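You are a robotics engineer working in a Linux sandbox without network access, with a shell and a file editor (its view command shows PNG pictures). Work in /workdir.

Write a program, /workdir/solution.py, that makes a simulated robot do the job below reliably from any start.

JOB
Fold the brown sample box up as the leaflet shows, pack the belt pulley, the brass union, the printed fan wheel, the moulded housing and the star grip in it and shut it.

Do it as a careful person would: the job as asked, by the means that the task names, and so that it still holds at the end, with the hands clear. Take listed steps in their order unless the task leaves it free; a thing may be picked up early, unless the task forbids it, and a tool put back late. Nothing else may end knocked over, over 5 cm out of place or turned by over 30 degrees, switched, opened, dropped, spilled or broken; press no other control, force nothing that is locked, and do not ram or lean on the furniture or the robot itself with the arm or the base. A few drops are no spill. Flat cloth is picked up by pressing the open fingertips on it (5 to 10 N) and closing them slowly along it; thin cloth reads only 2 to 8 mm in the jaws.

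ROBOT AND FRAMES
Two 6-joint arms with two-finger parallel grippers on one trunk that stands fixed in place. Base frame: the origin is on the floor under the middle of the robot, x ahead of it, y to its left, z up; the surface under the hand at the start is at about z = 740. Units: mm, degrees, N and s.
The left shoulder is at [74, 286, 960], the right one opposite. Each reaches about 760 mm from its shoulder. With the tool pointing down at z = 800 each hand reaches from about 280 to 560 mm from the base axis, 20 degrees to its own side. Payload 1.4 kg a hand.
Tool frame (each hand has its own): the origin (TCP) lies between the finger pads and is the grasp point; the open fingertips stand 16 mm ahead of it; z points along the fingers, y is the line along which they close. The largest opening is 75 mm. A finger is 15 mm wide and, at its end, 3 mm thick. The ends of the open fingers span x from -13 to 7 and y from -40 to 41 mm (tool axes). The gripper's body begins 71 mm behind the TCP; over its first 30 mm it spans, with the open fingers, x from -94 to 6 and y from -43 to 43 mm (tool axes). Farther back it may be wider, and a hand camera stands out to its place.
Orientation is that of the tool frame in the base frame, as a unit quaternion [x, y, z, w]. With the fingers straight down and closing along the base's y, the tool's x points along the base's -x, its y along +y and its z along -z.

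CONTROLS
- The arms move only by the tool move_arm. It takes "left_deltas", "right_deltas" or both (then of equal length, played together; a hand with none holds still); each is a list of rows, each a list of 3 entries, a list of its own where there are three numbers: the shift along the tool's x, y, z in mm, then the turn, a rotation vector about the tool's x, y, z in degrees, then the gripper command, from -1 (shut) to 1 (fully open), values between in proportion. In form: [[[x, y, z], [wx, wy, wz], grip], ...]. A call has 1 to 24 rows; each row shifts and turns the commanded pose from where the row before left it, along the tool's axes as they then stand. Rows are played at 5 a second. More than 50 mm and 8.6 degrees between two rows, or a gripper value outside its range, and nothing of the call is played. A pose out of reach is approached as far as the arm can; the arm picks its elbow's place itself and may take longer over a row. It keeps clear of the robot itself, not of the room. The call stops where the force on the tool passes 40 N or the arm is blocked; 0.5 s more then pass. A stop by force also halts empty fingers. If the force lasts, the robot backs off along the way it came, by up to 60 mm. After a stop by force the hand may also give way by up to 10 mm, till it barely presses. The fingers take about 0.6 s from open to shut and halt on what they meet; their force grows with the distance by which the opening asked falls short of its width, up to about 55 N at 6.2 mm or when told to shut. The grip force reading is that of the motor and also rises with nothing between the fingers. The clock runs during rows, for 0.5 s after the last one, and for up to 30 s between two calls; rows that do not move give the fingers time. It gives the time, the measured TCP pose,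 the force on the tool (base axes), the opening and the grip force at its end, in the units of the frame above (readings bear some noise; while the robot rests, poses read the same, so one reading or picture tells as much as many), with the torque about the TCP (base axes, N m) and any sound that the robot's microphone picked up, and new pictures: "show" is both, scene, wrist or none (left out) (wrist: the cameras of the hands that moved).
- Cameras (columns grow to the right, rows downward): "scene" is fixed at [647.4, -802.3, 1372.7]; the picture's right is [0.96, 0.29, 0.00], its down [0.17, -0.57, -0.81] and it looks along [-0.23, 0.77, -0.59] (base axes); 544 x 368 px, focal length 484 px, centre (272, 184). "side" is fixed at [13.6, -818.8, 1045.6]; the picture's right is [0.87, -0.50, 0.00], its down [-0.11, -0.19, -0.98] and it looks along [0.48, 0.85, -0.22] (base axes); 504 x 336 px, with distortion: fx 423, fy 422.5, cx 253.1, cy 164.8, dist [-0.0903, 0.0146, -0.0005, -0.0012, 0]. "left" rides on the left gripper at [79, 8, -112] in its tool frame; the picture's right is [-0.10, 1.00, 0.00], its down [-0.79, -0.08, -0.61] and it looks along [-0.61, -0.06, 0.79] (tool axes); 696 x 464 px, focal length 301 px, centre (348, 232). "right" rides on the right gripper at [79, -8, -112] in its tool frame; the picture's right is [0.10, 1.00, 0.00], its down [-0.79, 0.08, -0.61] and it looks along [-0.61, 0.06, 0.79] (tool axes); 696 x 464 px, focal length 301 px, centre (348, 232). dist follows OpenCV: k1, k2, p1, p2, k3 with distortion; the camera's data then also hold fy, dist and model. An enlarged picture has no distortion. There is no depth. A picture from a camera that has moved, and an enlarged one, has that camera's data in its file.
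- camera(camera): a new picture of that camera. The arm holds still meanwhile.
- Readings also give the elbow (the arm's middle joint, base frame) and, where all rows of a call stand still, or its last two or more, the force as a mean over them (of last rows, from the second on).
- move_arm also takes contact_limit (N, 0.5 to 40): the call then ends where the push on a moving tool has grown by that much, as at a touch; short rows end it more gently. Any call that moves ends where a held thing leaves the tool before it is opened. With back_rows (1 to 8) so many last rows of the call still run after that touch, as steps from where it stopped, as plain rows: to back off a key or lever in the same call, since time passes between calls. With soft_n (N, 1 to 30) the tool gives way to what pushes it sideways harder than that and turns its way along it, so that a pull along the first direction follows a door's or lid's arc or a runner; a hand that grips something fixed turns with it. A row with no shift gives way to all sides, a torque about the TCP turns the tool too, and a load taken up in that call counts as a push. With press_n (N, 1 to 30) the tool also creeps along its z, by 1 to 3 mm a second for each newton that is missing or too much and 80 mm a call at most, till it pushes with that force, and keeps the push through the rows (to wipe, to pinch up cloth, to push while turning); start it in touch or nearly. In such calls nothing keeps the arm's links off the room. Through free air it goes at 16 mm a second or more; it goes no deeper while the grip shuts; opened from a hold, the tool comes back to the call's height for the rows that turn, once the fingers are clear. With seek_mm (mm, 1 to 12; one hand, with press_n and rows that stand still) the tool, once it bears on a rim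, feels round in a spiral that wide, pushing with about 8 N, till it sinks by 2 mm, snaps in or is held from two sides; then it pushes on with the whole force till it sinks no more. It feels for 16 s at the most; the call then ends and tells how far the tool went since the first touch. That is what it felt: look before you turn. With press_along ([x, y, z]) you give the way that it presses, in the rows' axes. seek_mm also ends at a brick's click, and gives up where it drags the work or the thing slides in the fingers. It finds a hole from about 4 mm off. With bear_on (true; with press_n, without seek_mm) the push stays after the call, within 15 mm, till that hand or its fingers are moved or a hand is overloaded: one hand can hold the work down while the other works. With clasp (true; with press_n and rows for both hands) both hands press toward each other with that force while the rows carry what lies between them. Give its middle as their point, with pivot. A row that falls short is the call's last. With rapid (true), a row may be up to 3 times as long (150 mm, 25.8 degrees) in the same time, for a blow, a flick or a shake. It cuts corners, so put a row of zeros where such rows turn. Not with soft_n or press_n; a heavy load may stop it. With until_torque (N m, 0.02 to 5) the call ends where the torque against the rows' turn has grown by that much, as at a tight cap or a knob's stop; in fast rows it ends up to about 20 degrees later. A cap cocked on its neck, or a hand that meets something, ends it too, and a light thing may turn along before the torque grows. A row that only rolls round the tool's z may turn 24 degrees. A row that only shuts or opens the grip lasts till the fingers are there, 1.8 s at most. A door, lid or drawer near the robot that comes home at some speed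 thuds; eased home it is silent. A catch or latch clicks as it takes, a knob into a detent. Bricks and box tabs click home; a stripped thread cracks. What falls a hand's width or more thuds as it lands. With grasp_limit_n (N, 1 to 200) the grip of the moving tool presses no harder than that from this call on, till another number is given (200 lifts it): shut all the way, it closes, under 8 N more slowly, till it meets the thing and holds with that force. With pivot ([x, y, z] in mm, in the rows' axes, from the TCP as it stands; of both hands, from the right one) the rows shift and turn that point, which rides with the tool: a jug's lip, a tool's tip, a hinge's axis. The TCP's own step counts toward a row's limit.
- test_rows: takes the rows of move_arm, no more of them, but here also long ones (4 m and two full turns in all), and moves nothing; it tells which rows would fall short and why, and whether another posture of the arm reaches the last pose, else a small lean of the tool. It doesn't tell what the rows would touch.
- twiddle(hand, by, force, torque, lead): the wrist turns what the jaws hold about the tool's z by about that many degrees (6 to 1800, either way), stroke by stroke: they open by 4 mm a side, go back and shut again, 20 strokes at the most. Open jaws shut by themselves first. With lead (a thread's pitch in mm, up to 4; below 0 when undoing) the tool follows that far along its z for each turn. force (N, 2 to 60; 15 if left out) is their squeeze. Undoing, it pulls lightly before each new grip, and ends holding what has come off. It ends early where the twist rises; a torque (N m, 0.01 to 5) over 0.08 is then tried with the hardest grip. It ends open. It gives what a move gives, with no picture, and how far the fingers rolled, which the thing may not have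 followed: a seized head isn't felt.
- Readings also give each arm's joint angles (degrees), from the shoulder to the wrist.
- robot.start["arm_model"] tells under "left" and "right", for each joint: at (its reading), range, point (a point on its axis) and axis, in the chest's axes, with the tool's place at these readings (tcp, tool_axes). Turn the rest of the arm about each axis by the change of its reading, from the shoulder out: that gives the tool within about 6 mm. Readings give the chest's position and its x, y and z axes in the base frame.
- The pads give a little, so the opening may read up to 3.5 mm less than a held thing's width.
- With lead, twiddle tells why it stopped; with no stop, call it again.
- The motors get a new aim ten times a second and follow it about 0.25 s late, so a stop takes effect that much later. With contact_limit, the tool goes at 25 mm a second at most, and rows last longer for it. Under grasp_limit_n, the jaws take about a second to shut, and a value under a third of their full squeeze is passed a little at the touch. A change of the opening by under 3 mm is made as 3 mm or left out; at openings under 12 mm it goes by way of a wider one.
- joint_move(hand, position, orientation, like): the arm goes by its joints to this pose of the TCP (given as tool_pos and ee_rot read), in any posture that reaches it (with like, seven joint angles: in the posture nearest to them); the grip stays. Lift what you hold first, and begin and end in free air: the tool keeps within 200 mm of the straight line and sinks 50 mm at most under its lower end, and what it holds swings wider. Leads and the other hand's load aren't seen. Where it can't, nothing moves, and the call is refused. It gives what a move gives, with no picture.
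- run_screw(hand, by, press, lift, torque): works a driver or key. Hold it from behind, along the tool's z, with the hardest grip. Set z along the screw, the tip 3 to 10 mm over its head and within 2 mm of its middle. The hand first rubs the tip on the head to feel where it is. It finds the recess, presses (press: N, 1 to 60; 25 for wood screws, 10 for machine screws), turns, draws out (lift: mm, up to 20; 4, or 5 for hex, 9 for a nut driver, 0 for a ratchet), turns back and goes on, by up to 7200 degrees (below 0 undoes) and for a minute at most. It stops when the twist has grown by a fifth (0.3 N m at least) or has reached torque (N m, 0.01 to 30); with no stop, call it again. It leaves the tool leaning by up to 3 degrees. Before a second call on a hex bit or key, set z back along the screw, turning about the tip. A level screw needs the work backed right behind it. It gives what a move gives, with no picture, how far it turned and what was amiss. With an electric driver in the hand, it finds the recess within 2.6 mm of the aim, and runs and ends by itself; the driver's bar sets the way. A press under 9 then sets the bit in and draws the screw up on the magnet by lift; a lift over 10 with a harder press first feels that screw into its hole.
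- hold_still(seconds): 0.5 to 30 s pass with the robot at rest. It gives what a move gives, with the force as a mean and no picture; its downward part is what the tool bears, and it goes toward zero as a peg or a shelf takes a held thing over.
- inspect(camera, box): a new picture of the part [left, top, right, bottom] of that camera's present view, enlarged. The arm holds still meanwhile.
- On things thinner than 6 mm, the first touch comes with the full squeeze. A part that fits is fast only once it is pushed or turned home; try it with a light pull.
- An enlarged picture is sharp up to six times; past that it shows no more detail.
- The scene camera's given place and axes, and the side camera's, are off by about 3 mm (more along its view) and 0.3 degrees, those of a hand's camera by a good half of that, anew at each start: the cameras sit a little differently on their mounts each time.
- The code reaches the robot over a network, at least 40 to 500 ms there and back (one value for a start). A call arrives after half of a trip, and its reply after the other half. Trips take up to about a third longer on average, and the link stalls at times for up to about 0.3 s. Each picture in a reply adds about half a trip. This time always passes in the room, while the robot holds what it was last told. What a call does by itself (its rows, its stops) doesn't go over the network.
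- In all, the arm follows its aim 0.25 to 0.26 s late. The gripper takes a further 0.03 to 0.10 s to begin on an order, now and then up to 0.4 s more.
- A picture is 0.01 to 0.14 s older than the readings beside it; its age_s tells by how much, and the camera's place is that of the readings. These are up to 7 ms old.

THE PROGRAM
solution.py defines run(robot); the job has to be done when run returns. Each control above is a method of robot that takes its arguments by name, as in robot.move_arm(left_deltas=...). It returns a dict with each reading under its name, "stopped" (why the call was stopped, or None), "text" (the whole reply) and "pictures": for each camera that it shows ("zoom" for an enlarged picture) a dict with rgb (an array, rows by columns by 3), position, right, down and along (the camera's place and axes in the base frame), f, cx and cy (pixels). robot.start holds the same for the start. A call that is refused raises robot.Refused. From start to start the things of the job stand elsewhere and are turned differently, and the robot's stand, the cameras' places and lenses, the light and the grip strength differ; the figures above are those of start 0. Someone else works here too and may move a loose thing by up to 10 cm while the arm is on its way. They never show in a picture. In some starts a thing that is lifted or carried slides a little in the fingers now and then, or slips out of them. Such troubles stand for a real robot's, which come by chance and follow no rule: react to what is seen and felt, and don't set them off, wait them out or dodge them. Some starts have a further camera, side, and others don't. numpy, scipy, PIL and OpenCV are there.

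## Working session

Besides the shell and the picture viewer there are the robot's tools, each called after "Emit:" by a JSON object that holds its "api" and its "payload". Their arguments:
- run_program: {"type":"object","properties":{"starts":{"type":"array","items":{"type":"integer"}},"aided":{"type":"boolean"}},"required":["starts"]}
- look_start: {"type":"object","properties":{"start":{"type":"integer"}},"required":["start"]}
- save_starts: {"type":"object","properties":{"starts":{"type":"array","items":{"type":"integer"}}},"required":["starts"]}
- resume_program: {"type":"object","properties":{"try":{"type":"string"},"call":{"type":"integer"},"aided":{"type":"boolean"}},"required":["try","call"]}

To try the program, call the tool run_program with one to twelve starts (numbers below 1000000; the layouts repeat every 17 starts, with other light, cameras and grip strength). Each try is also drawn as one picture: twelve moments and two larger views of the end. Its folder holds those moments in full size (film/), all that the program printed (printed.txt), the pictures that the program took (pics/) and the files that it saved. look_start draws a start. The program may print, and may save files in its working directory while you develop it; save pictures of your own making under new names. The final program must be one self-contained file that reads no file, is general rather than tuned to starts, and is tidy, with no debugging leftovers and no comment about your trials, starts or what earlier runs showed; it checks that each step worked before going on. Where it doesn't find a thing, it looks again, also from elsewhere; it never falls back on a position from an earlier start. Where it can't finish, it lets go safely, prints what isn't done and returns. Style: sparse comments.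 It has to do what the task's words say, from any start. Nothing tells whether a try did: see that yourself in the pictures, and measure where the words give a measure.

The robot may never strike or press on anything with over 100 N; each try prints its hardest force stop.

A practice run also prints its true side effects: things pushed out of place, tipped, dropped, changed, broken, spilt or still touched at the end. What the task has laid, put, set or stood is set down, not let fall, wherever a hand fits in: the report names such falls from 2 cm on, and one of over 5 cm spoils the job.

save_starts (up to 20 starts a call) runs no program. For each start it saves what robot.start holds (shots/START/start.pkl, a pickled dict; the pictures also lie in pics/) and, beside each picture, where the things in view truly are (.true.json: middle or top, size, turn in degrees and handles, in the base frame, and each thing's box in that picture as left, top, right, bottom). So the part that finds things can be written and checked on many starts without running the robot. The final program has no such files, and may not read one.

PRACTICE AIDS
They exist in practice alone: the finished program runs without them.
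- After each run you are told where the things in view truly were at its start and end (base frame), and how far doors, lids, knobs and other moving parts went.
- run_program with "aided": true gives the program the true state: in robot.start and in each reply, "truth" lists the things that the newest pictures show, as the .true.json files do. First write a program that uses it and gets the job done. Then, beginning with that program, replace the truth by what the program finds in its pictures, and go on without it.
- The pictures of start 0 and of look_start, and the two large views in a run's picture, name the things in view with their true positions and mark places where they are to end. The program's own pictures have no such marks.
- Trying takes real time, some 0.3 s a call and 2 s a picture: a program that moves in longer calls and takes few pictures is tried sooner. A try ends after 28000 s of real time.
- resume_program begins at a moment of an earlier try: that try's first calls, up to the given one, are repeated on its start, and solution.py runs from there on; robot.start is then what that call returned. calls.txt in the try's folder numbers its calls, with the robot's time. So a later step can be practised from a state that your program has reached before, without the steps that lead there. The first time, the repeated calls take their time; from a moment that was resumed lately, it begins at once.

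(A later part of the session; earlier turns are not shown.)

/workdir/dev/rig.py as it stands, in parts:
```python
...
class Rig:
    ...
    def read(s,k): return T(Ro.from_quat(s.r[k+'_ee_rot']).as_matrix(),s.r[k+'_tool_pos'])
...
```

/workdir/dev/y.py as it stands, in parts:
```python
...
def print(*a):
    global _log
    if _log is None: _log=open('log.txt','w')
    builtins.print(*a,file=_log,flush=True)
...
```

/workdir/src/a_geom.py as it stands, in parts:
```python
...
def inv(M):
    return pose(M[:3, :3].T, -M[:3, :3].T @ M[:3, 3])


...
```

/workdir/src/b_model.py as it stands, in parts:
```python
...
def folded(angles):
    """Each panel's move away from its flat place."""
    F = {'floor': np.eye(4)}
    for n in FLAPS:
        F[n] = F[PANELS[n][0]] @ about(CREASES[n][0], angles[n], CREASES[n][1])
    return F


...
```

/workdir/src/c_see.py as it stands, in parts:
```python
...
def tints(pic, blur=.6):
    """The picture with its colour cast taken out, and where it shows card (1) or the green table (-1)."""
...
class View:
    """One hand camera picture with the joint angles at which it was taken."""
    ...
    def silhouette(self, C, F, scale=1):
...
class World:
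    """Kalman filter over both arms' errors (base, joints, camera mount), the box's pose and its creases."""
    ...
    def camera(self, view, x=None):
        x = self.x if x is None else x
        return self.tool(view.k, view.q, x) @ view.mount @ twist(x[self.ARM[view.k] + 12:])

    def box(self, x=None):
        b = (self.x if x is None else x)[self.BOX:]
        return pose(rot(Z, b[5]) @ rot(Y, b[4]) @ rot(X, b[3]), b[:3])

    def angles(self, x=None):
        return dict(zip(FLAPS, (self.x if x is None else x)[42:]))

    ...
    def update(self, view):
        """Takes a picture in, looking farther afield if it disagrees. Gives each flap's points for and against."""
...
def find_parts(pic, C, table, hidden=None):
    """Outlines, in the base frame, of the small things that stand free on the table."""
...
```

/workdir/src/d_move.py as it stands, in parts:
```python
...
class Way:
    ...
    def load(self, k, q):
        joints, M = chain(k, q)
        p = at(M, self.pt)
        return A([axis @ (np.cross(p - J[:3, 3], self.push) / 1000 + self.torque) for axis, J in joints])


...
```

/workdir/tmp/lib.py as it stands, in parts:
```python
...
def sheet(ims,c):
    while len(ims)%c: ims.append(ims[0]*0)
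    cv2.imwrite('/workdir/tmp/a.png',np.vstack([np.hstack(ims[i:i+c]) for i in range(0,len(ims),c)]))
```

```bash
cd /workdir && cat dev/y.py dev/b dev/lg dev/fake.py; ls; ls runs 2>/dev/null | tail
```

```text
import pickle,builtins,base64,zlib,traceback
np.set_printoptions(precision=1,suppress=True,linewidth=220)
_log=None;VIEWS=[];I=lambda v:' '.join(f'{x:.0f}' for x in v);DRY=False;FEED=False;ZOOM=True
def print(*a):
    global _log
    if _log is None: _log=open('log.txt','w')
    builtins.print(*a,file=_log,flush=True)
class Spy:
    def __init__(s,robot,n=0): s.r=robot;s.start=robot.start;s.Refused=robot.Refused;s.n=n;s.ang={};s.B=None;s.tilt=(0,0);s.things={};s.take(robot.start)
    def take(s,r):
        s.t=r.get('clock',0)
        for t in r.get('truth') or []:
            if 'now' in t: s.ang[t['name'][17:].replace('lid wing','wing').replace('wall top','top').replace(' wall','').replace('lid flap','tuck')]=(t['now'],s.n)
            elif t['name']=='brown sample box': s.B=pose(rot(Z,t['yaw']+90),[*t['centre'][:2],740]);s.tilt=(t['tilt'],t['centre'][2])
            s.things[t['name']]=t
        if r.get('stopped'): print('STOP',s.n,r['stopped'][:150])
        for l in r.get('text','').split('\n'):
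            if 'truth' in l[:8]: continue
            if ('short' in l or 'clear of' in l) and not r.get('stopped'): print('SHORT',s.n,l[:200])
            if l.startswith('heard'): print('SOUND',s.n,l[:120])
    def __getattr__(s,name):
        def f(**k):
            r=getattr(s.r,name)(**k);s.n+=1;s.take(r);return r
        return f
    def a(s,*names): return [(s.ang[n][0] if s.ang[n][1]==s.n else f'({s.ang[n][0]})') if n in s.ang else '?' for n in names]
def audit(j,plan):
    for k,v in plan.items():
        w=min(v,key=lambda w:room(k,w.M))
        if room(k,w.M)<1: print('LIMIT',j.robot.n,k,I(ik(k,w.M)[0]),round(ik(k,w.M)[1]))
    n=max(map(len,plan.values()));worst={}
    F=folded(j.world.angles());B=j.world.box();rim=at(B,np.einsum('nij,nj->ni',A([F[f] for f in FLAPS])[RIM_FLAP],np.c_[RIM,np.ones(len(RIM))])[:,:3])
    def low(k,v): worst[k]=min(worst.get(k,99),v)
    for i in range(n):
        M={k:plan[k][min(i,len(plan[k])-1)].M if k in plan else LAST.get(k,j.hands.where(k)) for k in SIGN}
        low('hands',gap(M['left'],M['right']))
        for k in plan:
            P=at(M[k],HULL);ax=at(M[k],[[-44,0,z] for z in range(-115,-240,-15)])
            low('beam '+k,np.hypot(np.maximum(P[:,0]-140,0),np.maximum(abs(P[:,2]-868)-22,0)).min()-28)
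            low('table '+k,P[:,2].min()-745);low('box '+k,cdist(P[:-8],rim).min())
    LAST.update({k:v[-1].M for k,v in plan.items()})
    for k,v in worst.items():
        if v<(15 if k=='hands' else 18 if 'table' in k else 8): print('CLASH',j.robot.n,k,round(v))
LAST={}
def spy_look(j,v):
    s=j.robot;w=j.world
    VIEWS.append(dict(n=s.n,k=v.k,pic=v.pic,tool=j.hands.reading(v.k),q=v.q,x=w.x.copy(),P=w.P.copy(),play=dict(w.play),ang=dict(s.ang),B=s.B,tilt=s.tilt,width=j.hands.reply[v.k+'_width']))
    if FEED:
        for n,(a,i) in s.ang.items():
            if i>=s.n-1 and abs(a-w.angle(n))>1.5: w.expect(n,a,2)
    return at(inv(w.box())@j.hands.where(v.k),TIP)
def spy_looked(j,v,b,g):
    d=at(inv(j.world.box())@j.hands.where(v.k),TIP)-b
    if j.robot.n>6 and (abs(d).max()>8 or g[1].sum()>12): print('  look',j.robot.n,v.k,g.sum(1),d)
def zoom(j,P,size,cam='side'):
    pics=j.pics;cam=cam if cam in pics else 'scene';c=pics[cam];C=hand(c['position'],c['along'],c['right'],(0,0,0));Pc=at(inv(C)@j.world.box(),P);m=project(c,Pc);h=size/2*c['f']/Pc[2];H,W=c['size']
    j.robot.inspect(camera=cam,box=[int(x) for x in (max(0,m[0]-h*W/H),max(0,m[1]-h),min(W,m[0]+h*W/H),min(H,m[1]+h))])
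def rep(j,tag,k=None,pt=TIP,names=(),**kw):
    if 'zoom' in kw and ZOOM: zoom(j,*kw['zoom'])
    s=j.robot;B=j.world.box();D=inv(B)@s.B if s.B is not None else np.eye(4)
    print(s.n,tag,*(['|',I(at(inv(B)@j.hands.where(k),pt)),'| F',I(B[:3,:3].T@j.hands.bearing(k)),'w',round(j.hands.reply[k+'_width'])] if k else []),'| dB',I([*D[:2,3],turn_of(D)[2],s.tilt[0]]),'|',*s.a(*names))
def snapshot(j):
    return dict(n=j.robot.n,spy={k:getattr(j.robot,k) for k in('ang','B','things')},world=vars(j.world),hands={k:v for k,v in vars(j.hands).items() if k not in('robot','world','reply')},job={k:v for k,v in vars(j).items() if k not in('robot','world','hands','views')})
RESUME=None;TRIES=1;UNTIL=None
def run(robot):
    st=pickle.loads(zlib.decompress(base64.b64decode(RESUME[1]))) if RESUME else None
    spy=Spy(robot,st['n'] if st else 0)
    if st:
        spy.ang={**st['spy']['ang'],**spy.ang};spy.things={**st['spy']['things'],**spy.things};spy.B=st['spy']['B'] if spy.B is None else spy.B
    j=Job(spy)
    if st: j.world.play=dict.fromkeys(FLAPS,2);vars(j.world).update(st['world']);vars(j.hands).update(st['hands']);vars(j).update(st['job'])
    else: j.pics={n:{**{k:v for k,v in c.items() if k!='rgb'},'size':c['rgb'].shape[:2]} for n,c in robot.start['pictures'].items()}
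    steps=j.steps();names=[n for n,_ in steps];marks={}
    try:
        for i,(n,f) in enumerate(steps):
            if st and i<names.index(RESUME[0]): continue
            marks[n]=pickle.dumps(snapshot(j));print('#',n,spy.n,round(spy.t))
            for attempt in range(TRIES):
                try:
                    if attempt: j.recover()
                    f();break
                except Failed as e:
                    print('FAILED',spy.n,n,e,[f.lineno for f in traceback.extract_tb(e.__traceback__)][1:]);marks[f'fail{attempt}']=pickle.dumps(snapshot(j))
            else: break
            if n==UNTIL: break
    except Exception: print(traceback.format_exc()[-700:])
    marks['end']=pickle.dumps(snapshot(j));pickle.dump(marks,open('marks.pkl','wb'));pickle.dump(VIEWS,open('views.pkl','wb'))
#!/usr/bin/env python3
"""dev/b [until=STEP] [from=RUN:MARK[:STEP]] [NAME=value ...]  builds a dev solution.py"""
import sys,glob,pickle,zlib,base64,ast
s=''.join(open(f).read() for f in sorted(glob.glob('/workdir/src/[a-y]*.py')))+open('/workdir/dev/y.py').read()
for a in sys.argv[1:]:
    k,v=a.split('=',1)
    if k=='until': s+=f'UNTIL={v!r}\n'
    elif k=='from':
        r,m,*st=v.split(':');d=sorted(glob.glob(f'/workdir/runs/{r}*'))[-1];b=pickle.load(open(d+'/marks.pkl','rb'))[m]
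        s+=f'RESUME=({(st or [m])[0]!r},{base64.b64encode(zlib.compress(b)).decode()!r})\n';print('resume',d.split('/')[-1],'call',pickle.loads(b)['n'])
    elif k=='add': s+=open(v).read()
    else: s+=f'{k}={v}\n'
ast.parse(s);open('/workdir/solution.py','w').write(s)
#!/bin/bash
cd /workdir; date; d=$(ls -d runs/* | tail -${1:-1}); for x in $d; do echo == $x; cat $x/log.txt $x/printed.txt; done
"""dry run of solution.py against a trivial robot: catches typos and joint limits. args: layouts"""
import sys,pickle,json,glob,numpy as np,os
from scipy.spatial.transform import Rotation as Ro
os.makedirs('/workdir/tmp/dry',exist_ok=True);src=open('/workdir/solution.py').read();os.chdir('/workdir/tmp/dry')
for n in map(int,sys.argv[1:]):
    st=pickle.load(open(f'/workdir/shots/{n}/start.pkl','rb'));tr=[t for f in glob.glob(f'/workdir/shots/{n}/pics/*.true.json') for t in json.load(open(f))['things']]
    G={};exec(src,G);G['FEED']=False;G['DRY']=True
    class R:
        Refused=RuntimeError
        def __init__(s): s.start=dict(st,truth=tr);s.r=dict(st);s.t=0
        def move_arm(s,**k):
            r=dict(s.r,stopped=None,text='')
            for h in('left','right'):
                M=G['pose'](Ro.from_quat(r[h+'_ee_rot']).as_matrix(),r[h+'_tool_pos'])
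                for d,w,g in k.get(h+'_deltas',[]): M=M@G['twist'](np.r_[d,w]);r[h+"_width"]=max((g+1)*37.5,30 if k.get("grasp_limit_n",200)==25 else 2)
                r[h+'_tool_pos']=M[:3,3];r[h+'_ee_rot']=Ro.from_matrix(M[:3,:3]).as_quat()
            s.t+=.7+.2*max(len(k.get(h+'_deltas',[])) for h in('left','right'));r['clock']=s.t;s.r=r;return r
        def camera(s,**k): return st
        def __getattr__(s,n): return lambda **k:s.r
    G['World'].update=lambda s,v:np.array([[50]*len(G['FLAPS']),[0]*len(G['FLAPS'])]);G['World'].fit_mount=lambda s,v:None
    G['Hands'].joints=lambda s,k:s.aim[k]+G['sag'](k,s.aim[k])
    G["Job"].parts_seen=lambda s,k:[np.array([[x+a,y+b] for a,b in((-19,-14),(19,-14),(19,14),(-19,14))],np.float32) for x,y in [t["centre"][:2] for t in {t["name"]:t for t in tr if "box" not in t["name"] and "centre" in t}.values()]][:len(s.spots)]
    G['check']=lambda *a:None
    r=R();G['run'](r);print('layout',n,'sim time',round(r.t));step='';tb=False;seen=set()
    for l in open('log.txt'):
        if l[0]=='#': step=l[2:].rsplit(' ',2)[0]
        tb=tb or 'Traceback' in l or 'File "' in l
        if tb or (step not in os.environ.get('SKIP','').split(',') and ('LIMIT' in l or 'CLASH' in l) and (step,l[:5],l.split()[2]) not in seen): print('  ',step,l.rstrip()[:160]);seen.add((step,l[:5],(l.split()+['']*3)[2]))
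dev
pics
runs
shots
solution.py
src
start0
tmp
061_start0
062_start0
063_start0
064_start0
065_start1
065_start13
065_start14
065_start5
065_start7
065_start9
```

```bash
cd /workdir && cat runs/065_start13/log.txt | cut -c1-150 | grep -v "CLASH.*box"; ls runs/065_start13; cat runs/065_start13/printed.txt | tail -20
```

```text
# calibrate 0 0
6 calibrated | dB 4 -2 -0 0 |
# clear 6 17
parts 425 -260, 353 -329, 279 -243, 317 220, 449 265,
parts 450 268, 315 217, 352 -327, 276 -250, 425 -261,
# straighten 11 31
  look 19 left [163   0] [0.8 8.5 0.3]
19 straight 401 -8 740 0 0 0 | dB 6 -3 -0 0 |
27 straight 402 -2 740 0 0 0 | dB 6 -2 -0 0 |
# left side 27 68
31 in | 29 -136 1 | F -8 4 -1 w 70 | dB 6 -3 -0 0 |
32 top | 36 -51 128 | F 1 0 0 w 70 | dB 6 -3 -0 2 | 2.1 1.3
35 in | 29 -135 0 | F 1 9 -2 w 70 | dB 6 -3 -0 2 |
36 top | 30 -83 131 | F 3 6 -2 w 70 | dB 5 17 -0 39 | 38.1 5.5
38 set | dB 6 -4 1 0 | 11.2 1.4
  look 39 left [107  19] [ 0.1  0.1 -0.1]
41 under | -5 136 2 | F 2 -1 -1 w 0 | dB 4 -1 0 0 | 11.2
42 a60 | -5 122 28 | F 0 -6 -0 w 0 | dB 4 -1 0 0 | 51.7
43 a150 | -2 70 27 | F -1 -2 -6 w 0 | dB 4 -1 0 0 | 135.9
45 rest | dB 4 -1 0 0 | 72.2
# right side 45 125
49 top | 17 58 123 | F 3 -5 2 w 2 | dB 5 -18 -1 34 | 31.3 68.4
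52 set | dB 5 -2 0 0 | 12.6 68.1
55 under | -1 -141 1 | F 0 3 -3 w 0 | dB 5 -3 0 0 | 12.6
56 a60 | -3 -116 32 | F 1 4 2 w 0 | dB 5 -3 0 0 | 60.7
57 a150 | -3 -68 29 | F 6 6 -6 w 0 | dB 5 -3 0 0 | 136.2
59 rest | dB 5 -3 0 0 | 72.0
# left ears 59 169
64 front ear | -102 77 26 | F -1 0 -1 w 2 | dB 6 -4 1 0 | 29.2 67.1
65 top | -48 60 33 | F 4 -1 -1 w 2 | dB 6 -4 1 0 | 112.5 66.5
66 rest | dB 6 -3 1 0 | 57.1 66.6
68 back ear | 104 97 15 | F 2 0 -0 w 2 | dB 6 -3 1 0 | -0.3 66.6
70 top | 37 74 25 | F -3 2 3 w 2 | dB 6 -3 1 0 | 138.8 67.2
71 rest | dB 6 -2 1 0 | 72.7 67.9
# right ears 72 214
77 front ear | -104 -78 27 | F 0 1 -1 w 2 | dB 5 -3 0 0 | 30.1 68.9
78 top | -49 -59 34 | F 2 3 -1 w 2 | dB 4 -4 0 0 | 112.7 68.2
79 rest | dB 4 -4 0 0 | 57.1 68.1
81 back ear | 107 -98 19 | F 2 1 -1 w 2 | dB 4 -4 0 0 | 0.1 69.0
83 top | 34 -72 28 | F -2 -1 -1 w 2 | dB 4 -4 0 0 | 137.6 69.3
84 rest | dB 4 -4 0 0 | 72.1 69.3
# front 85 261
89 top | -38 98 73 | F -7 1 0 w 2 | dB -21 -3 0 50 | 45.8 66.4
92 set | dB 2 -4 -1 0 | 19.7 67.2
  look 93 right [131   7] [ 5.3  9.  -1.3]
  look 93 left [146   0] [-4.7 -9.1 -0. ]
94 held | 17 -94 16 | F -0 -1 -12 w 2 | dB 4 2 -0 0 | 19.4 68.4 56.7
96 hooked | -69 35 85 | F 6 -3 -1 w 30 | dB 6 3 -0 0 | 72.2 8.9
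97 let go | -158 52 75 | F -1 1 -0 w 0 | dB 6 3 -0 0 | 33.5 1.4
99 up | -79 50 80 | F 2 -1 -2 w 0 | dB 6 3 -0 0 | 79.3 8.1 7.1 83.6 59.6 88.7 88.3
100 b30 | -63 53 77 | F 6 -1 -3 w 26 | dB 9 4 -2 0 | 90.7 16.3 12.1 97.6 60.0 90.2 88.6
101 b60 | -56 52 68 | F 2 2 -6 w 38 | dB 10 4 -3 0 | 90.7 41.7 13.2 108.8 65.1 90.2 88.6
102 b90 | -51 49 54 | F -2 1 -8 w 43 | dB 10 4 -3 0 | 90.6 69.6 13.2 115.8 82.5 90.0 88.6
103 z28 | -51 48 28 | F 1 -2 -6 w 34 | dB 9 4 -2 0 | 90.5 96.5 34.8 92.4 90.3 89.9 89.7
104 z14 | -50 47 16 | F -1 0 -5 w 30 | dB 9 4 -2 0 | 90.3 96.6 50.3 89.8 90.0 89.8 89.8
105 shut | -60 49 17 | F -2 1 -3 w 9 | dB 8 4 -2 0 | 89.7 74.0 106.3 89.6 88.4 89.6 88.8
SOUND 108 heard: click, click
108 seat | -62 -42 51 | F -0 -1 -21 w 0 | dB 8 5 -1 1 | 89.6 80.8 99.6 89.6 88.7 89.6 88.7
111 seat | -61 -44 50 | F -1 -1 -21 w 0 | dB 8 5 -1 0 | 89.6 87.1 92.0 89.6 89.0 89.6 89.0
112 free | -63 -83 94 | F -7 -0 3 w 0 | dB 8 5 -1 0 | 89.3 87.4 91.7 89.6 89.0 89.6 89.0
# back ears 112 342
120 ear flat | 33 86 19 | F -2 2 1 w 9 | dB 5 -5 -0 0 | 172.0
121 ear rest | 78 75 64 | F -0 0 2 w 44 | dB 5 -5 -0 0 | 90.8
127 ear flat | 34 -88 24 | F -2 -2 1 w 10 | dB 8 -2 -0 0 | 172.0
128 ear rest | 82 -76 69 | F 1 0 3 w 44 | dB 8 -2 -0 0 | 90.2
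# back 128 392
CLASH 130 beam left 3
132 under | 198 -99 27 | F 6 2 -3 w 0 | dB -1 -3 0 19 | (-0.0) -0.0
134 back up | 63 -105 117 | F -4 2 1 w 0 | dB 9 -4 0 3 | (-0.0) 16.9 90.1 (90.7)
135 rest | 132 -166 87 | F -5 -1 3 w 0 | dB 9 -4 0 1 | (-0.0) (16.9) 1.5
# tuck 135 416
138 lifted 65 | 128 -51 178 | F -2 -0 1 w 24 | dB 5 -3 -0 0 | 0.2 (-0.0) 6.8
139 pinched | 126 -51 179 | F 1 0 0 w 2 | dB 5 -3 -0 1 | 9.5 (-0.0) 7.5
140 turned | 176 -51 126 | F 0 -1 -1 w 2 | dB 5 -3 -0 0 | 125.6 (-0.0) 11.4
# wings 142 441
146 pinched | 151 103 85 | F -1 -2 1 w 2 | dB 5 -1 -0 0 | 35.7 35.4 37.7 3.9 65.0
147 rocked | 190 90 22 | F 1 -2 -1 w 2 | dB 22 -1 -0 36 | 79.3 78.7 34.6 0.8 64.8
153 flat | 189 50 11 | F 1 -3 -15 w 22 | dB 21 -6 -0 35 | 172.0 80.6 34.6 0.4 64.8
159 flat | 190 -47 12 | F -1 1 -12 w 22 | dB 21 -6 -0 35 | 172.0 172.0 34.7 0.4 64.7
161 rocked back | 144 93 94 | F -2 1 1 w 2 | dB 4 -2 1 0 | 79.6 80.5 35.3 6.1 64.7
162 rest | dB 4 -2 1 0 | 83.8 80.6 35.5 2.5 64.7
# pack 162 496
parts 428 -264, 353 -330, 447 263, 313 217,
167 took 447 265 32 | 113 273 1 | F -2 1 -1 w 34 | dB 4 -2 -0 0 |
172 put | -27 52 4 | F -1 -0 -2 w 34 | dB 4 -2 -0 0 |
parts 430 -264, 357 -330, 313 217,
177 took 316 219 38 | -20 226 1 | F 0 -0 -2 w 37 | dB 2 -2 -0 0 |
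182 put | 26 26 4 | F 2 -2 -4 w 37 | dB 2 -2 -0 0 |
parts 430 -257, 353 -328,
parts 425 -260, 353 -327, 278 -253,
188 took 431 -263 30 | 90 -250 2 | F -1 0 -0 w 28 | dB 3 -2 0 0 |
193 put | -25 -51 6 | F 1 2 -3 w 28 | dB 4 -2 0 0 |
parts 354 -328, 279 -255,
198 took 355 -327 32 | 16 -318 1 | F -1 -0 -0 w 34 | dB 4 -2 0 0 |
203 put | 28 -24 5 | F 1 2 -1 w 34 | dB 4 -2 0 0 |
parts 279 -251,
  look 206 right [82 14] [-0.4  0.   0. ]
208 took 275 -248 38 | -55 -238 3 | F -1 -0 0 w 36 | dB 4 -2 0 0 |
212 put | -24 1 5 | F -1 -1 -3 w 36 | dB 4 -2 0 0 |
# shut 213 639
216 nudged | 150 75 86 | F 2 -2 -1 w 0 | dB 4 -2 0 0 | 112.8 99.4 27.0 1.5 64.7
218 looked | 92 104 95 | F -1 -0 -1 w 74 | dB 3 -2 0 0 | 103.6 99.4 28.7
220 astride | -31 88 48 | F -2 -3 -14 w 0 | dB 3 -2 0 0 | (28.7) 1.5 64.7 (103.6) 99.4
221 upright | -31 89 48 | F 1 -1 -15 w 0 | dB 3 -2 -1 0 | (28.7) 24.3 64.7 103.4 99.3
222 l64 -3 -1 -5 | -32 87 48 | F -1 -2 -15 w 0 | dB 3 -3 -1 0 | (28.7) 68.0 64.4 103.4 (99.3)
224 push 0.4 -56 49 62 17 49 77 | -20 53 71 | F 2 2 -3 w 75 | dB 3 -3 -1 0 | (28.7) 65.7 97.0 103.4 (99.3)
225 push 1.3 -54 49 61 19 49 77 | -18 53 70 | F 2 1 -2 w 75 | dB 3 -3 -1 0 | (28.7) 66.6 98.1 103.4 (99.3)
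226 down -59 51 46 14 52 62 | -23 55 56 | F 0 2 -9 w 75 | dB 3 -3 -1 0 | (28.7) 82.1 98.2 103.4 (99.3)
227 forth -59 51 46 15 52 62 | -22 55 56 | F -5 -1 -3 w 74 | dB 3 -3 -1 0 | (28.7) 82.4 98.0 103.4 (99.3)
228 off -84 54 60 -9 53 58 | -46 57 61 | F -3 -1 -1 w 75 | dB 2 -3 -1 0 | (28.7) 84.4 94.6 112.1 (99.3)
229 up | -52 58 82 | F 0 -1 2 w 74 | dB 2 -3 -1 0 | (28.7) 85.9 91.0 104.7 (99.3)
230 pressed | -55 -1 52 | F 0 2 -12 w 26 | dB 2 -3 -1 0 | (28.7) 93.0 86.6 (104.7) 99.1
231 free | -53 2 109 | F 0 -0 3 w 26 | dB 2 -3 -1 0 | (28.7) 93.0 86.6 103.2 (99.1)
calls.txt
film
film.png
log.txt
marks.pkl
pics
printed.txt
solution.py
views.pkl
```

```bash
cd /workdir && for s in 14 7; do echo == $s; cat runs/065_start$s/log.txt | cut -c1-170 | grep -v "CLASH.*box" | head -50; done; echo; cat runs/065_start9/log.txt | cut -c1-170 | grep -v "CLASH.*box" | tail -32
```

```text
== 14
# calibrate 0 0
6 calibrated | dB 1 -1 0 0 |
# clear 6 20
parts 400 -292, 479 193, 372 81, 378 166,
11 took 474 194 32 | -179 230 3 | F -2 -0 0 w 34 | dB 1 -2 0 0 |
14 put | -196 263 3 | F 1 -0 -3 w 34 | dB 1 -2 0 0 |
parts 401 -293, 371 79, 378 166, 481 229,
21 took 378 165 38 | -248 155 1 | F -0 -1 0 w 37 | dB 1 -2 0 0 |
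24 put | -257 225 1 | F 1 1 -4 w 37 | dB 1 -2 0 0 |
parts 401 -297, 371 79, 407 231, 481 229,
parts 401 -292, 371 77, 408 230, 477 230,
35 took 408 230 38 | -257 224 0 | F -2 0 -1 w 36 | dB 2 -2 0 0 |
STOP 36 stopped in row 2 (left hand): the held thing left the tool; the commanded pose is now the measured one
FAILED 36 clear the arm was stopped [897, 1334, 758]
== 7
# calibrate 0 0
6 calibrated | dB -9 6 1 0 |
# clear 6 16
parts 399 -301, 420 212, 311 165,
11 took 309 165 38 | -116 179 2 | F 0 1 -1 w 37 | dB -9 6 1 0 |
14 put | -138 239 3 | F -1 -1 -4 w 37 | dB -9 6 1 0 |
parts 398 -304, 420 211, 310 231,
parts 416 214, 308 163, 316 -344, 398 -301,
# straighten 20 50
28 straight 399 -6 740 -0 -0 -4 | dB -7 9 1 0 |
36 straight 401 -2 740 -0 -0 -2 | dB -7 9 1 0 |
# left side 36 87
40 in | 27 -136 0 | F 2 9 -3 w 71 | dB -7 9 1 0 |
41 top | 37 -53 129 | F 4 3 1 w 70 | dB -7 9 1 2 | 1.9 1.2
44 in | 30 -135 0 | F 3 10 -3 w 71 | dB -7 9 1 2 |
45 top | 32 -83 132 | F 6 8 -1 w 70 | dB -7 29 1 39 | 38.2 5.3
47 set | dB -6 7 2 0 | 11.2 1.4
  look 48 left [108  17] [ 0.2  0.2 -0.1]
50 under | -2 138 0 | F 1 -1 -1 w 0 | dB -7 10 1 0 | 11.2
51 a60 | -2 118 29 | F 7 -6 -0 w 0 | dB -7 10 1 0 | 57.4
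52 a150 | -0 70 26 | F 3 -5 -5 w 0 | dB -7 10 1 0 | 135.9
54 rest | dB -7 11 1 0 | 70.8
# right side 54 141
58 top | 19 56 123 | F 6 -5 2 w 2 | dB -5 -5 0 34 | 32.9 68.2
61 set | dB -6 11 1 0 | 13.2 67.8
64 under | -4 -136 1 | F 3 1 -2 w 0 | dB -6 9 1 0 | 13.2
65 a60 | -4 -119 30 | F 1 4 2 w 0 | dB -6 9 1 0 | 56.6
66 a150 | -1 -69 28 | F 1 4 -5 w 0 | dB -6 9 1 0 | 136.0
68 rest | dB -6 9 1 0 | 72.0
# left ears 68 184
73 front ear | -103 78 27 | F -1 -0 0 w 2 | dB -6 9 2 0 | 29.6 66.9
74 top | -48 61 34 | F 1 -1 -0 w 2 | dB -6 9 2 0 | 113.0 66.7
75 rest | dB -6 9 2 0 | 57.1 66.5
77 back ear | 108 100 18 | F 3 -1 -0 w 2 | dB -6 9 2 0 | -0.4 66.4
79 top | 36 74 28 | F -3 1 1 w 2 | dB -6 9 2 0 | 137.9 67.7
80 rest | dB -7 10 2 0 | 72.2 67.6
# right ears 81 228
86 front ear | -103 -77 25 | F 0 0 1 w 2 | dB -6 10 1 0 | 30.3 69.5
87 top | -47 -59 32 | F 1 1 1 w 2 | dB -6 10 1 0 | 113.1 69.2
88 rest | dB -6 10 1 0 | 57.2 69.1
90 back ear | 109 -97 17 | F -2 -0 -1 w 2 | dB -6 10 1 0 | -0.7 69.3
92 top | 36 -71 26 | F -2 -1 2 w 2 | dB -6 9 1 0 | 137.5 70.1
93 rest | dB -6 9 1 0 | 71.5 69.6
# front 94 272
98 top | -37 99 73 | F -7 1 -0 w 2 | dB -32 8 1 50 | 48.1 66.7
101 set | dB -9 9 1 0 | 20.6 67.3
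  look 102 right [125   6] [ 5.   9.  -1.3]
  look 102 left [128   0] [ -4.8 -10.8  -0.4]
103 held | 18 -93 15 | F -8 -0 -13 w 2 | dB -6 13 1 0 | 20.3 68.9 56.7
105 hooked | -67 36 86 | F 4 -1 1 w 30 | dB -4 14 -0 0 | 73.0 8.7

SOUND 108 heard: click, click
108 seat | -60 -43 50 | F -0 -1 -21 w 0 | dB 12 8 -1 1 | 89.6 80.4 100.0 89.6 88.7 89.6 88.7
111 seat | -62 -44 49 | F -2 -2 -20 w 0 | dB 12 8 -1 0 | 89.5 85.4 93.7 89.6 88.9 89.6 88.9
112 free | -61 -83 93 | F -4 -1 4 w 0 | dB 12 8 -1 0 | 89.4 86.0 93.0 89.6 89.0 89.6 89.0
# back ears 112 349
  look 117 left [171  14] [-1.   1.4 -0.2]
120 ear flat | 35 89 20 | F -1 1 1 w 9 | dB 10 2 1 0 | 172.0
121 ear rest | 84 76 67 | F -10 5 1 w 44 | dB 9 2 1 0 | 92.6
127 ear flat | 35 -88 22 | F -2 -2 0 w 10 | dB 9 2 0 0 | 171.1
128 ear rest | 81 -76 67 | F -5 -3 2 w 44 | dB 9 2 0 0 | 90.8
# back 128 401
  look 129 right [161  16] [-0.9  0.4  0. ]
132 under | 197 -99 26 | F -3 1 1 w 0 | dB 4 2 0 20 | (-0.2) 0.0
134 back up | 63 -110 112 | F -4 4 3 w 0 | dB 14 2 0 3 | (-0.2) 15.1 91.5 (92.5)
135 rest | 132 -163 85 | F -5 0 3 w 0 | dB 15 3 0 1 | (-0.2) (15.1) 1.2
# tuck 135 425
  look 136 right [89  3] [-8.  -1.8 -0.1]
138 lifted 65 | 128 -51 175 | F 6 1 0 w 24 | dB 7 2 -0 1 | 0.2 (-0.2) 4.7
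139 pinched | 129 -51 178 | F 5 -1 -0 w 2 | dB 7 2 -0 1 | 9.5 (-0.2) 5.3
140 turned | 177 -50 115 | F 6 1 -7 w 2 | dB 7 3 1 0 | 115.5 (-0.2) 43.7
# wings 142 450
146 pinched | 154 104 80 | F -2 -1 1 w 2 | dB 7 3 -1 0 | 36.4 35.4 26.3 16.4 61.3
147 rocked | 191 91 23 | F 6 -3 -1 w 2 | dB 26 5 -1 37 | 79.5 79.1 25.6 11.4 61.2
153 flat | 189 53 12 | F -1 -2 -15 w 22 | dB 25 2 -1 37 | 172.0 79.7 25.6 11.3 61.2
159 flat | 186 -52 10 | F 1 2 -14 w 22 | dB 25 2 -1 37 | 172.0 172.0 25.6 11.6 61.1
161 rocked back | 147 92 89 | F -4 2 1 w 2 | dB 4 5 0 1 | 79.1 79.5 29.9 24.5 61.0
162 rest | dB 4 4 0 0 | 83.8 80.3 31.4 17.6 61.0
# pack 162 506
parts 457 -253, 391 -350, 473 255, 314 -204, 334 214,
168 took 521 282 31 | 179 283 1 | F -2 0 -1 w 34 | dB 4 3 0 0 |
STOP 170 stopped in row 15 (left hand): the held thing left the tool; the commanded pose is now the measured one
FAILED 170 pack the arm was stopped [1372, 1353, 797, 758]
```

```bash
cd /workdir && cat tmp/lib.py tmp/v3.py tmp/v2.py tmp/st.py dev/sheet.py; ls runs/065_start14/pics | head -40; tail -8 runs/065_start14/calls.txt | cut -c1-200; cat runs/065_start7/log.txt | cut -c1-170 | grep -v "CLASH.*box" | sed -n '/# pack/,$p'
```

```text
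import pickle,time,glob,json,sys
exec(''.join(open(f).read() for f in sorted(glob.glob('/workdir/src/[abc]*.py'))))
np.set_printoptions(precision=1,suppress=True,linewidth=200)
def draw(W,v,col=(0,0,255),im=None,sc=1):
    if im is None: im=cv2.resize(v.pic['rgb'][...,::-1],None,fx=sc,fy=sc,interpolation=cv2.INTER_CUBIC)
    m,n,px,J,fl=W.outline(v,W.x)
    for a,b in zip((m+.5)*sc-.5,n): cv2.line(im,tuple(np.round(a).astype(int)),tuple(np.round(a+b*3).astype(int)),col,1)
    return im
def sheet(ims,c):
    while len(ims)%c: ims.append(ims[0]*0)
    cv2.imwrite('/workdir/tmp/a.png',np.vstack([np.hstack(ims[i:i+c]) for i in range(0,len(ims),c)]))
exec(open('/workdir/tmp/lib.py').read())
run=sorted(glob.glob('/workdir/runs/'+sys.argv[1]+'*'))[-1];V=pickle.load(open(run+'/views.pkl','rb'));ims=[]
for d in V:
    if f"{d['n']}{d['k'][0]}" not in sys.argv[2].split(','): continue
    W=World(740);W.x,W.P=d['x'].copy(),d['P'].copy();v=View(d['k'],d['pic'],d['tool'],d['q'],d['width']);a0=W.angles();W.play=d["play"]
    x,P,g=W.fit(v,W.P,np.zeros(len(W.x)));im=np.ascontiguousarray(v.pic['rgb'][...,::-1])
    m,n,px,J,fl=W.outline(v,x);ins,out=(sample(v.kind,(m+n*(s*(1.5+px))[:,None])[None])[0] for s in(-1,1))
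    for a,b,i,o in zip(m,n,ins,out): cv2.line(im,tuple(np.round(a).astype(int)),tuple(np.round(a+b*4).astype(int)),(0,0,255) if i<-.6 else (255,0,255) if o>.6 else (255,0,0),1)
    ims.append(im);g=dict(zip(FLAPS,g.T));a=W.angles(x)
    print(d['n'],d['k'],' '.join(f"{n}:{a0[n]:.0f}>{a[n]:.0f}/{d['ang'].get(n,[-1])[0]:.0f}#{g[n][0]}-{g[n][1]}" for n in FLAPS if g[n][1]>1))
sheet(ims,2)
exec(open('/workdir/tmp/lib.py').read())
import os
for n in sorted(int(d) for d in os.listdir('/workdir/shots')):
    st=pickle.load(open(f'/workdir/shots/{n}/start.pkl','rb'));tr={t['name']:t for f in glob.glob(f'/workdir/shots/{n}/pics/*.true.json') for t in json.load(open(f))['things']}
    b=tr['brown sample box'];t=time.time()
    shots=[(st['pictures'][c],camera_pose(st['pictures'][c])) for c in ('scene',)]
    B,sc=search_box(shots,dict.fromkeys(FLAPS,0),pose(None,(400,0,740)),260,60)
    P=A([t['centre'][:2] for k,t in tr.items() if 'box' not in k and 'centre' in t]);out=[]
    for c in ('scene','left','right'):
        pic=st['pictures'][c];o=find_parts(pic,camera_pose(pic),740)
        out.append([int(np.linalg.norm(P-A(cv2.minAreaRect(x)[0]),axis=1).min()) for x in o])
    print(n,(B[:2,3]-b['centre'][:2]).round(),round(turn_of(B)[2]-b['yaw']-90,1),round(sc,2),round(time.time()-t,1),out)
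"""state before each view vs truth: RUN lo hi names"""
exec(open('/workdir/tmp/lib.py').read())
run=sorted(glob.glob('/workdir/runs/'+sys.argv[1]+'*'))[-1];V=pickle.load(open(run+'/views.pkl','rb'));names=sys.argv[4].split(',')
for d in V:
    if not int(sys.argv[2])<=d['n']<=int(sys.argv[3]): continue
    W=World(740);W.x,W.P=d['x'].copy(),d['P'].copy();W.play=d['play'];v=View(d['k'],d['pic'],d['tool'],d['q'],d['width']);a0=W.angles();g=W.update(v);a=W.angles()
    print(d['n'],d['k'][0],g.sum(1),' '.join(f"{n}:{a0[n]:.0f}>{a[n]:.0f}~{W.P[W.FLAP[n],W.FLAP[n]]**.5:.1f}/{d['ang'].get(n,[-1])[0]:.0f}" for n in names))
import sys,glob,cv2,numpy as np,os
run=sorted(glob.glob('/workdir/runs/'+(sys.argv[1] if sys.argv[1]!='.' else '')+'*'))[-1];pat=sys.argv[2];sel=sys.argv[3] if len(sys.argv)>3 else ':';cols=int(sys.argv[4]) if len(sys.argv)>4 else 4
f=sorted(glob.glob(run+'/film/*.png')) if pat=='film' else sorted([x for p in pat.split(',') for x in glob.glob(run+'/pics/*'+p+'*.png')],key=lambda x:int(os.path.basename(x).split('_')[0]))
if sel.startswith('n'): 
    a,b=[int(x) for x in sel[1:].split('-')];f=[x for x in f if a<=int(os.path.basename(x).split('_')[0])<=b]
else: f=eval('f['+sel+']') if ':' in sel else [f[int(i)] for i in sel.split(',')]
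w=min(696,1600//cols);h=w*2//3;ims=[]
for x in f:
    im=cv2.resize(cv2.imread(x),(w,h),interpolation=cv2.INTER_AREA);cv2.putText(im,os.path.basename(x)[:-4],(3,15),0,.5,(0,0,255),1);ims.append(im)
while len(ims)%cols: ims.append(ims[0]*0)
cv2.imwrite('/workdir/tmp/a.png',np.vstack([np.hstack(ims[i:i+cols]) for i in range(0,len(ims),cols)]));print(run,len(f))
000_left.json
000_left.png
000_right.json
000_right.png
000_scene.json
000_scene.png
000_side.json
000_side.png
001_scene.json
001_scene.png
002_left.json
002_left.png
002_right.json
002_right.png
003_left.json
003_left.png
003_right.json
003_right.png
005_left.json
005_left.png
005_right.json
005_right.png
008_left.json
008_left.png
008_right.json
008_right.png
009_left.json
009_left.png
009_right.json
009_right.png
011_left.json
011_left.png
012_left.json
012_left.png
022_left.json
022_left.png
024_left.json
024_left.png
025_left.json
025_left.png
29 88.6 s move_arm
30 92.9 s move_arm
31 95.5 s move_arm
32 99.5 s move_arm
33 104.3 s move_arm
34 107.3 s move_arm
35 109.8 s move_arm
36 112.6 s move_arm
# pack 171 501
parts 401 -301, 420 210, 369 129, 309 230,
176 took 418 211 32 | 72 211 -0 | F 0 -0 -1 w 34 | dB -6 9 1 0 |
181 put | -24 51 4 | F -0 -1 -3 w 34 | dB -7 9 1 0 |
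parts 396 -305, 366 132, 310 230,
parts 395 -305, 370 129, 309 230,
parts 396 -304, 365 132, 308 229,
parts 399 -305, 369 129, 310 230,
parts 311 231, 317 -343, 250 -307,
194 took 317 -343 32 | -40 -339 3 | F -1 -0 0 w 34 | dB -7 9 1 0 |
CLASH 195 hands -12
SHORT 196 right hand out of reach, approached as far as the arm can: row 24 (row 24: the arm would meet the other arm; short by 11.0 mm and 6.0 degrees)
SHORT 197 right hand out of reach, approached as far as the arm can: row 1 (row 1: the arm would meet the other arm; short by 24.0 mm and 9.0 degrees)
SHORT 198 right hand out of reach, approached as far as the arm can: row 1 (row 1: the arm would meet the other arm; short by 8.0 mm and 8.0 degrees)
CLASH 198 hands -12
SHORT 199 right hand out of reach, approached as far as the arm can: row 1 (row 1: the arm would meet the other arm; short by 13.0 mm and 8.0 degrees)
SHORT 200 right hand out of reach, approached as far as the arm can: row 1 (row 1: the arm would meet the other arm; short by 13.0 mm and 8.0 degrees)
CLASH 200 hands -20
SHORT 201 right hand out of reach, approached as far as the arm can: row 5 (row 5: the arm would meet the other arm; short by 4.0 mm and 0.0 degrees)
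SHORT 202 right hand out of reach, approached as far as the arm can: row 1 (row 1: the arm would meet the other arm; short by 21.0 mm and 3.0 degrees)
202 put | -31 -55 17 | F -1 -0 -1 w 34 | dB -7 9 1 0 |
CLASH 202 hands -20
SHORT 203 right hand out of reach, approached as far as the arm can: row 1 (row 1: the arm would meet the other arm; short by 21.0 mm and 3.0 degrees)
SHORT 204 right hand out of reach, approached as far as the arm can: row 1 (row 1: the arm would meet the other arm; short by 8.0 mm and 0.0 degrees)
SHORT 205 right hand out of reach, approached as far as the arm can: row 1 (row 1: the arm would meet the other arm; short by 35.0 mm and 8.0 degrees)
parts
  look 207 left [213  14] [1.1 2.  0.1]
parts 308 228,
210 took 312 230 38 | -35 235 1 | F -2 1 -2 w 36 | dB -8 11 1 0 |
SHORT 212 left hand out of reach, approached as far as the arm can: row 17 (row 17: the arm would meet the other arm; short by 13.0 mm and 7.0 degrees)
SHORT 213 left hand out of reach, approached as far as the arm can: row 1 (row 1: the arm would meet the other arm; short by 10.0 mm and 8.0 degrees)
  look 213 left [146  16] [ 4.9 -3.7  0.1]
SHORT 214 left hand out of reach, approached as far as the arm can: row 1 (row 1: the arm would meet the other arm; short by 15.0 mm and 8.0 degrees)
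SHORT 215 left hand out of reach, approached as far as the arm can: row 1 (row 1: the arm would meet the other arm; short by 17.0 mm and 8.0 degrees)
SHORT 216 left hand out of reach, approached as far as the arm can: row 1 (row 1: the arm would meet the other arm; short by 26.0 mm and 8.0 degrees)
SHORT 217 left hand out of reach, approached as far as the arm can: row 1 (row 1: the arm would meet the other arm; short by 49.0 mm and 6.0 degrees)
217 put | 31 37 63 | F 1 -2 0 w 36 | dB -3 7 1 0 |
SHORT 218 left hand out of reach, approached as far as the arm can: row 1 (row 1: the arm would meet the other arm; short by 49.0 mm and 6.0 degrees)
SHORT 219 left hand out of reach, approached as far as the arm can: row 1 (row 1: the arm would meet the other arm; short by 13.0 mm and 7.0 degrees)
  look 220 left [212  14] [-4.7  4.3  0.1]
parts
parts 398 -300, 251 -312,
226 took 398 -301 30 | 48 -299 2 | F -0 0 -0 w 27 | dB -8 12 2 0 |
230 put | 28 -27 5 | F 1 1 -3 w 27 | dB -8 10 2 0 |
parts 251 -312,
235 took 248 -300 38 | -100 -303 2 | F -1 -0 0 w 0 | dB -8 10 2 0 |
parts 592 -428, 323 -264,
242 took 331 -252 37 | -24 -258 1 | F -1 1 -0 w 36 | dB -8 10 1 0 |
247 put | -23 -1 4 | F 1 2 -2 w 36 | dB -8 10 1 0 |
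# shut 248 683
253 nudged | 154 75 86 | F 2 -0 0 w 0 | dB -7 9 2 0 | 112.8 109.6 27.2 0.0 64.4
  look 255 left [118  14] [ 0.7 -0.2 -0.1]
255 looked | 92 104 99 | F 2 -1 -0 w 75 | dB -7 9 2 0 | 103.6 99.5 28.5
257 astride | -30 89 49 | F 4 -1 -17 w 0 | dB -7 9 2 0 | (28.5) 0.0 64.4 (103.6) 99.5
258 upright | -30 89 49 | F 3 -1 -16 w 0 | dB -8 9 1 0 | (28.5) 23.6 64.4 103.4 99.4
259 l64 -1 -6 -4 | -31 88 49 | F 1 -2 -16 w 0 | dB -8 9 1 0 | (28.5) 67.6 64.1 103.4 (99.4)
261 push 0.4 -55 47 61 18 47 77 | -19 51 71 | F 3 1 -3 w 75 | dB -8 9 1 0 | (28.5) 65.4 96.1 103.4 (99.4)
262 down -60 48 50 13 49 65 | -24 53 59 | F 0 3 -12 w 74 | dB -8 9 1 0 | (28.5) 76.9 97.0 103.4 (99.4)
263 forth -60 48 51 13 48 65 | -24 52 60 | F -5 1 -6 w 74 | dB -8 9 1 0 | (28.5) 77.6 96.4 103.4 (99.4)
264 off -81 50 59 -6 50 58 | -44 54 60 | F -3 -1 -2 w 75 | dB -8 9 1 0 | (28.5) 84.5 94.5 111.5 (99.4)
265 up | -52 54 81 | F -1 -0 -0 w 74 | dB -9 8 1 0 | (28.5) 85.7 91.1 104.7 (99.4)
266 pressed | -55 -4 51 | F 1 1 -13 w 26 | dB -9 8 1 0 | (28.5) 93.1 86.5 (104.7) 99.1
267 free | -52 -2 109 | F -0 -1 4 w 26 | dB -9 8 1 0 | (28.5) 93.1 86.4 103.2 (99.1)
```

```bash
cd /workdir && cat > tmp/g1.py <<'E'
exec(open('/workdir/tmp/lib.py').read())
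run=sorted(glob.glob('/workdir/runs/'+sys.argv[1]+'*'))[-1];V=pickle.load(open(run+'/views.pkl','rb'));ims=[]
for d in V:
    if f"{d['n']}{d['k'][0]}" not in sys.argv[2].split(','): continue
    W=World(740);W.x,W.P=d['x'].copy(),d['P'].copy();v=View(d['k'],d['pic'],d['tool'],d['q'],d['width']);W.play=d["play"];W.update(v)
    C=W.camera(v);box=v.silhouette(inv(C)@W.box(),folded(W.angles()));hid=cv2.dilate(box,np.ones((9,9)))>0
    im=np.ascontiguousarray(v.pic['rgb'][...,::-1]);other=(tints(v.pic,.8)[1]>-1)&~hid
    cv2.drawContours(im,cv2.findContours(other.astype(np.uint8),cv2.RETR_EXTERNAL,cv2.CHAIN_APPROX_SIMPLE)[0],-1,(0,0,255),1)
    ims.append(im);print([p.mean(0) for p in find_parts(v.pic,C,740,hid)])
sheet(ims,2)
E
python3 tmp/g1.py 065_start14 7l,8l,10l,20l
```

```text
[array([ 399.4, -290.5], dtype=float32), array([479.3, 191.9], dtype=float32), array([371.3,  80.7], dtype=float32), array([377.5, 166.4], dtype=float32)]
[array([ 400.2, -291.3], dtype=float32), array([476.3, 195.2], dtype=float32), array([376.1, 167.3], dtype=float32)]
```

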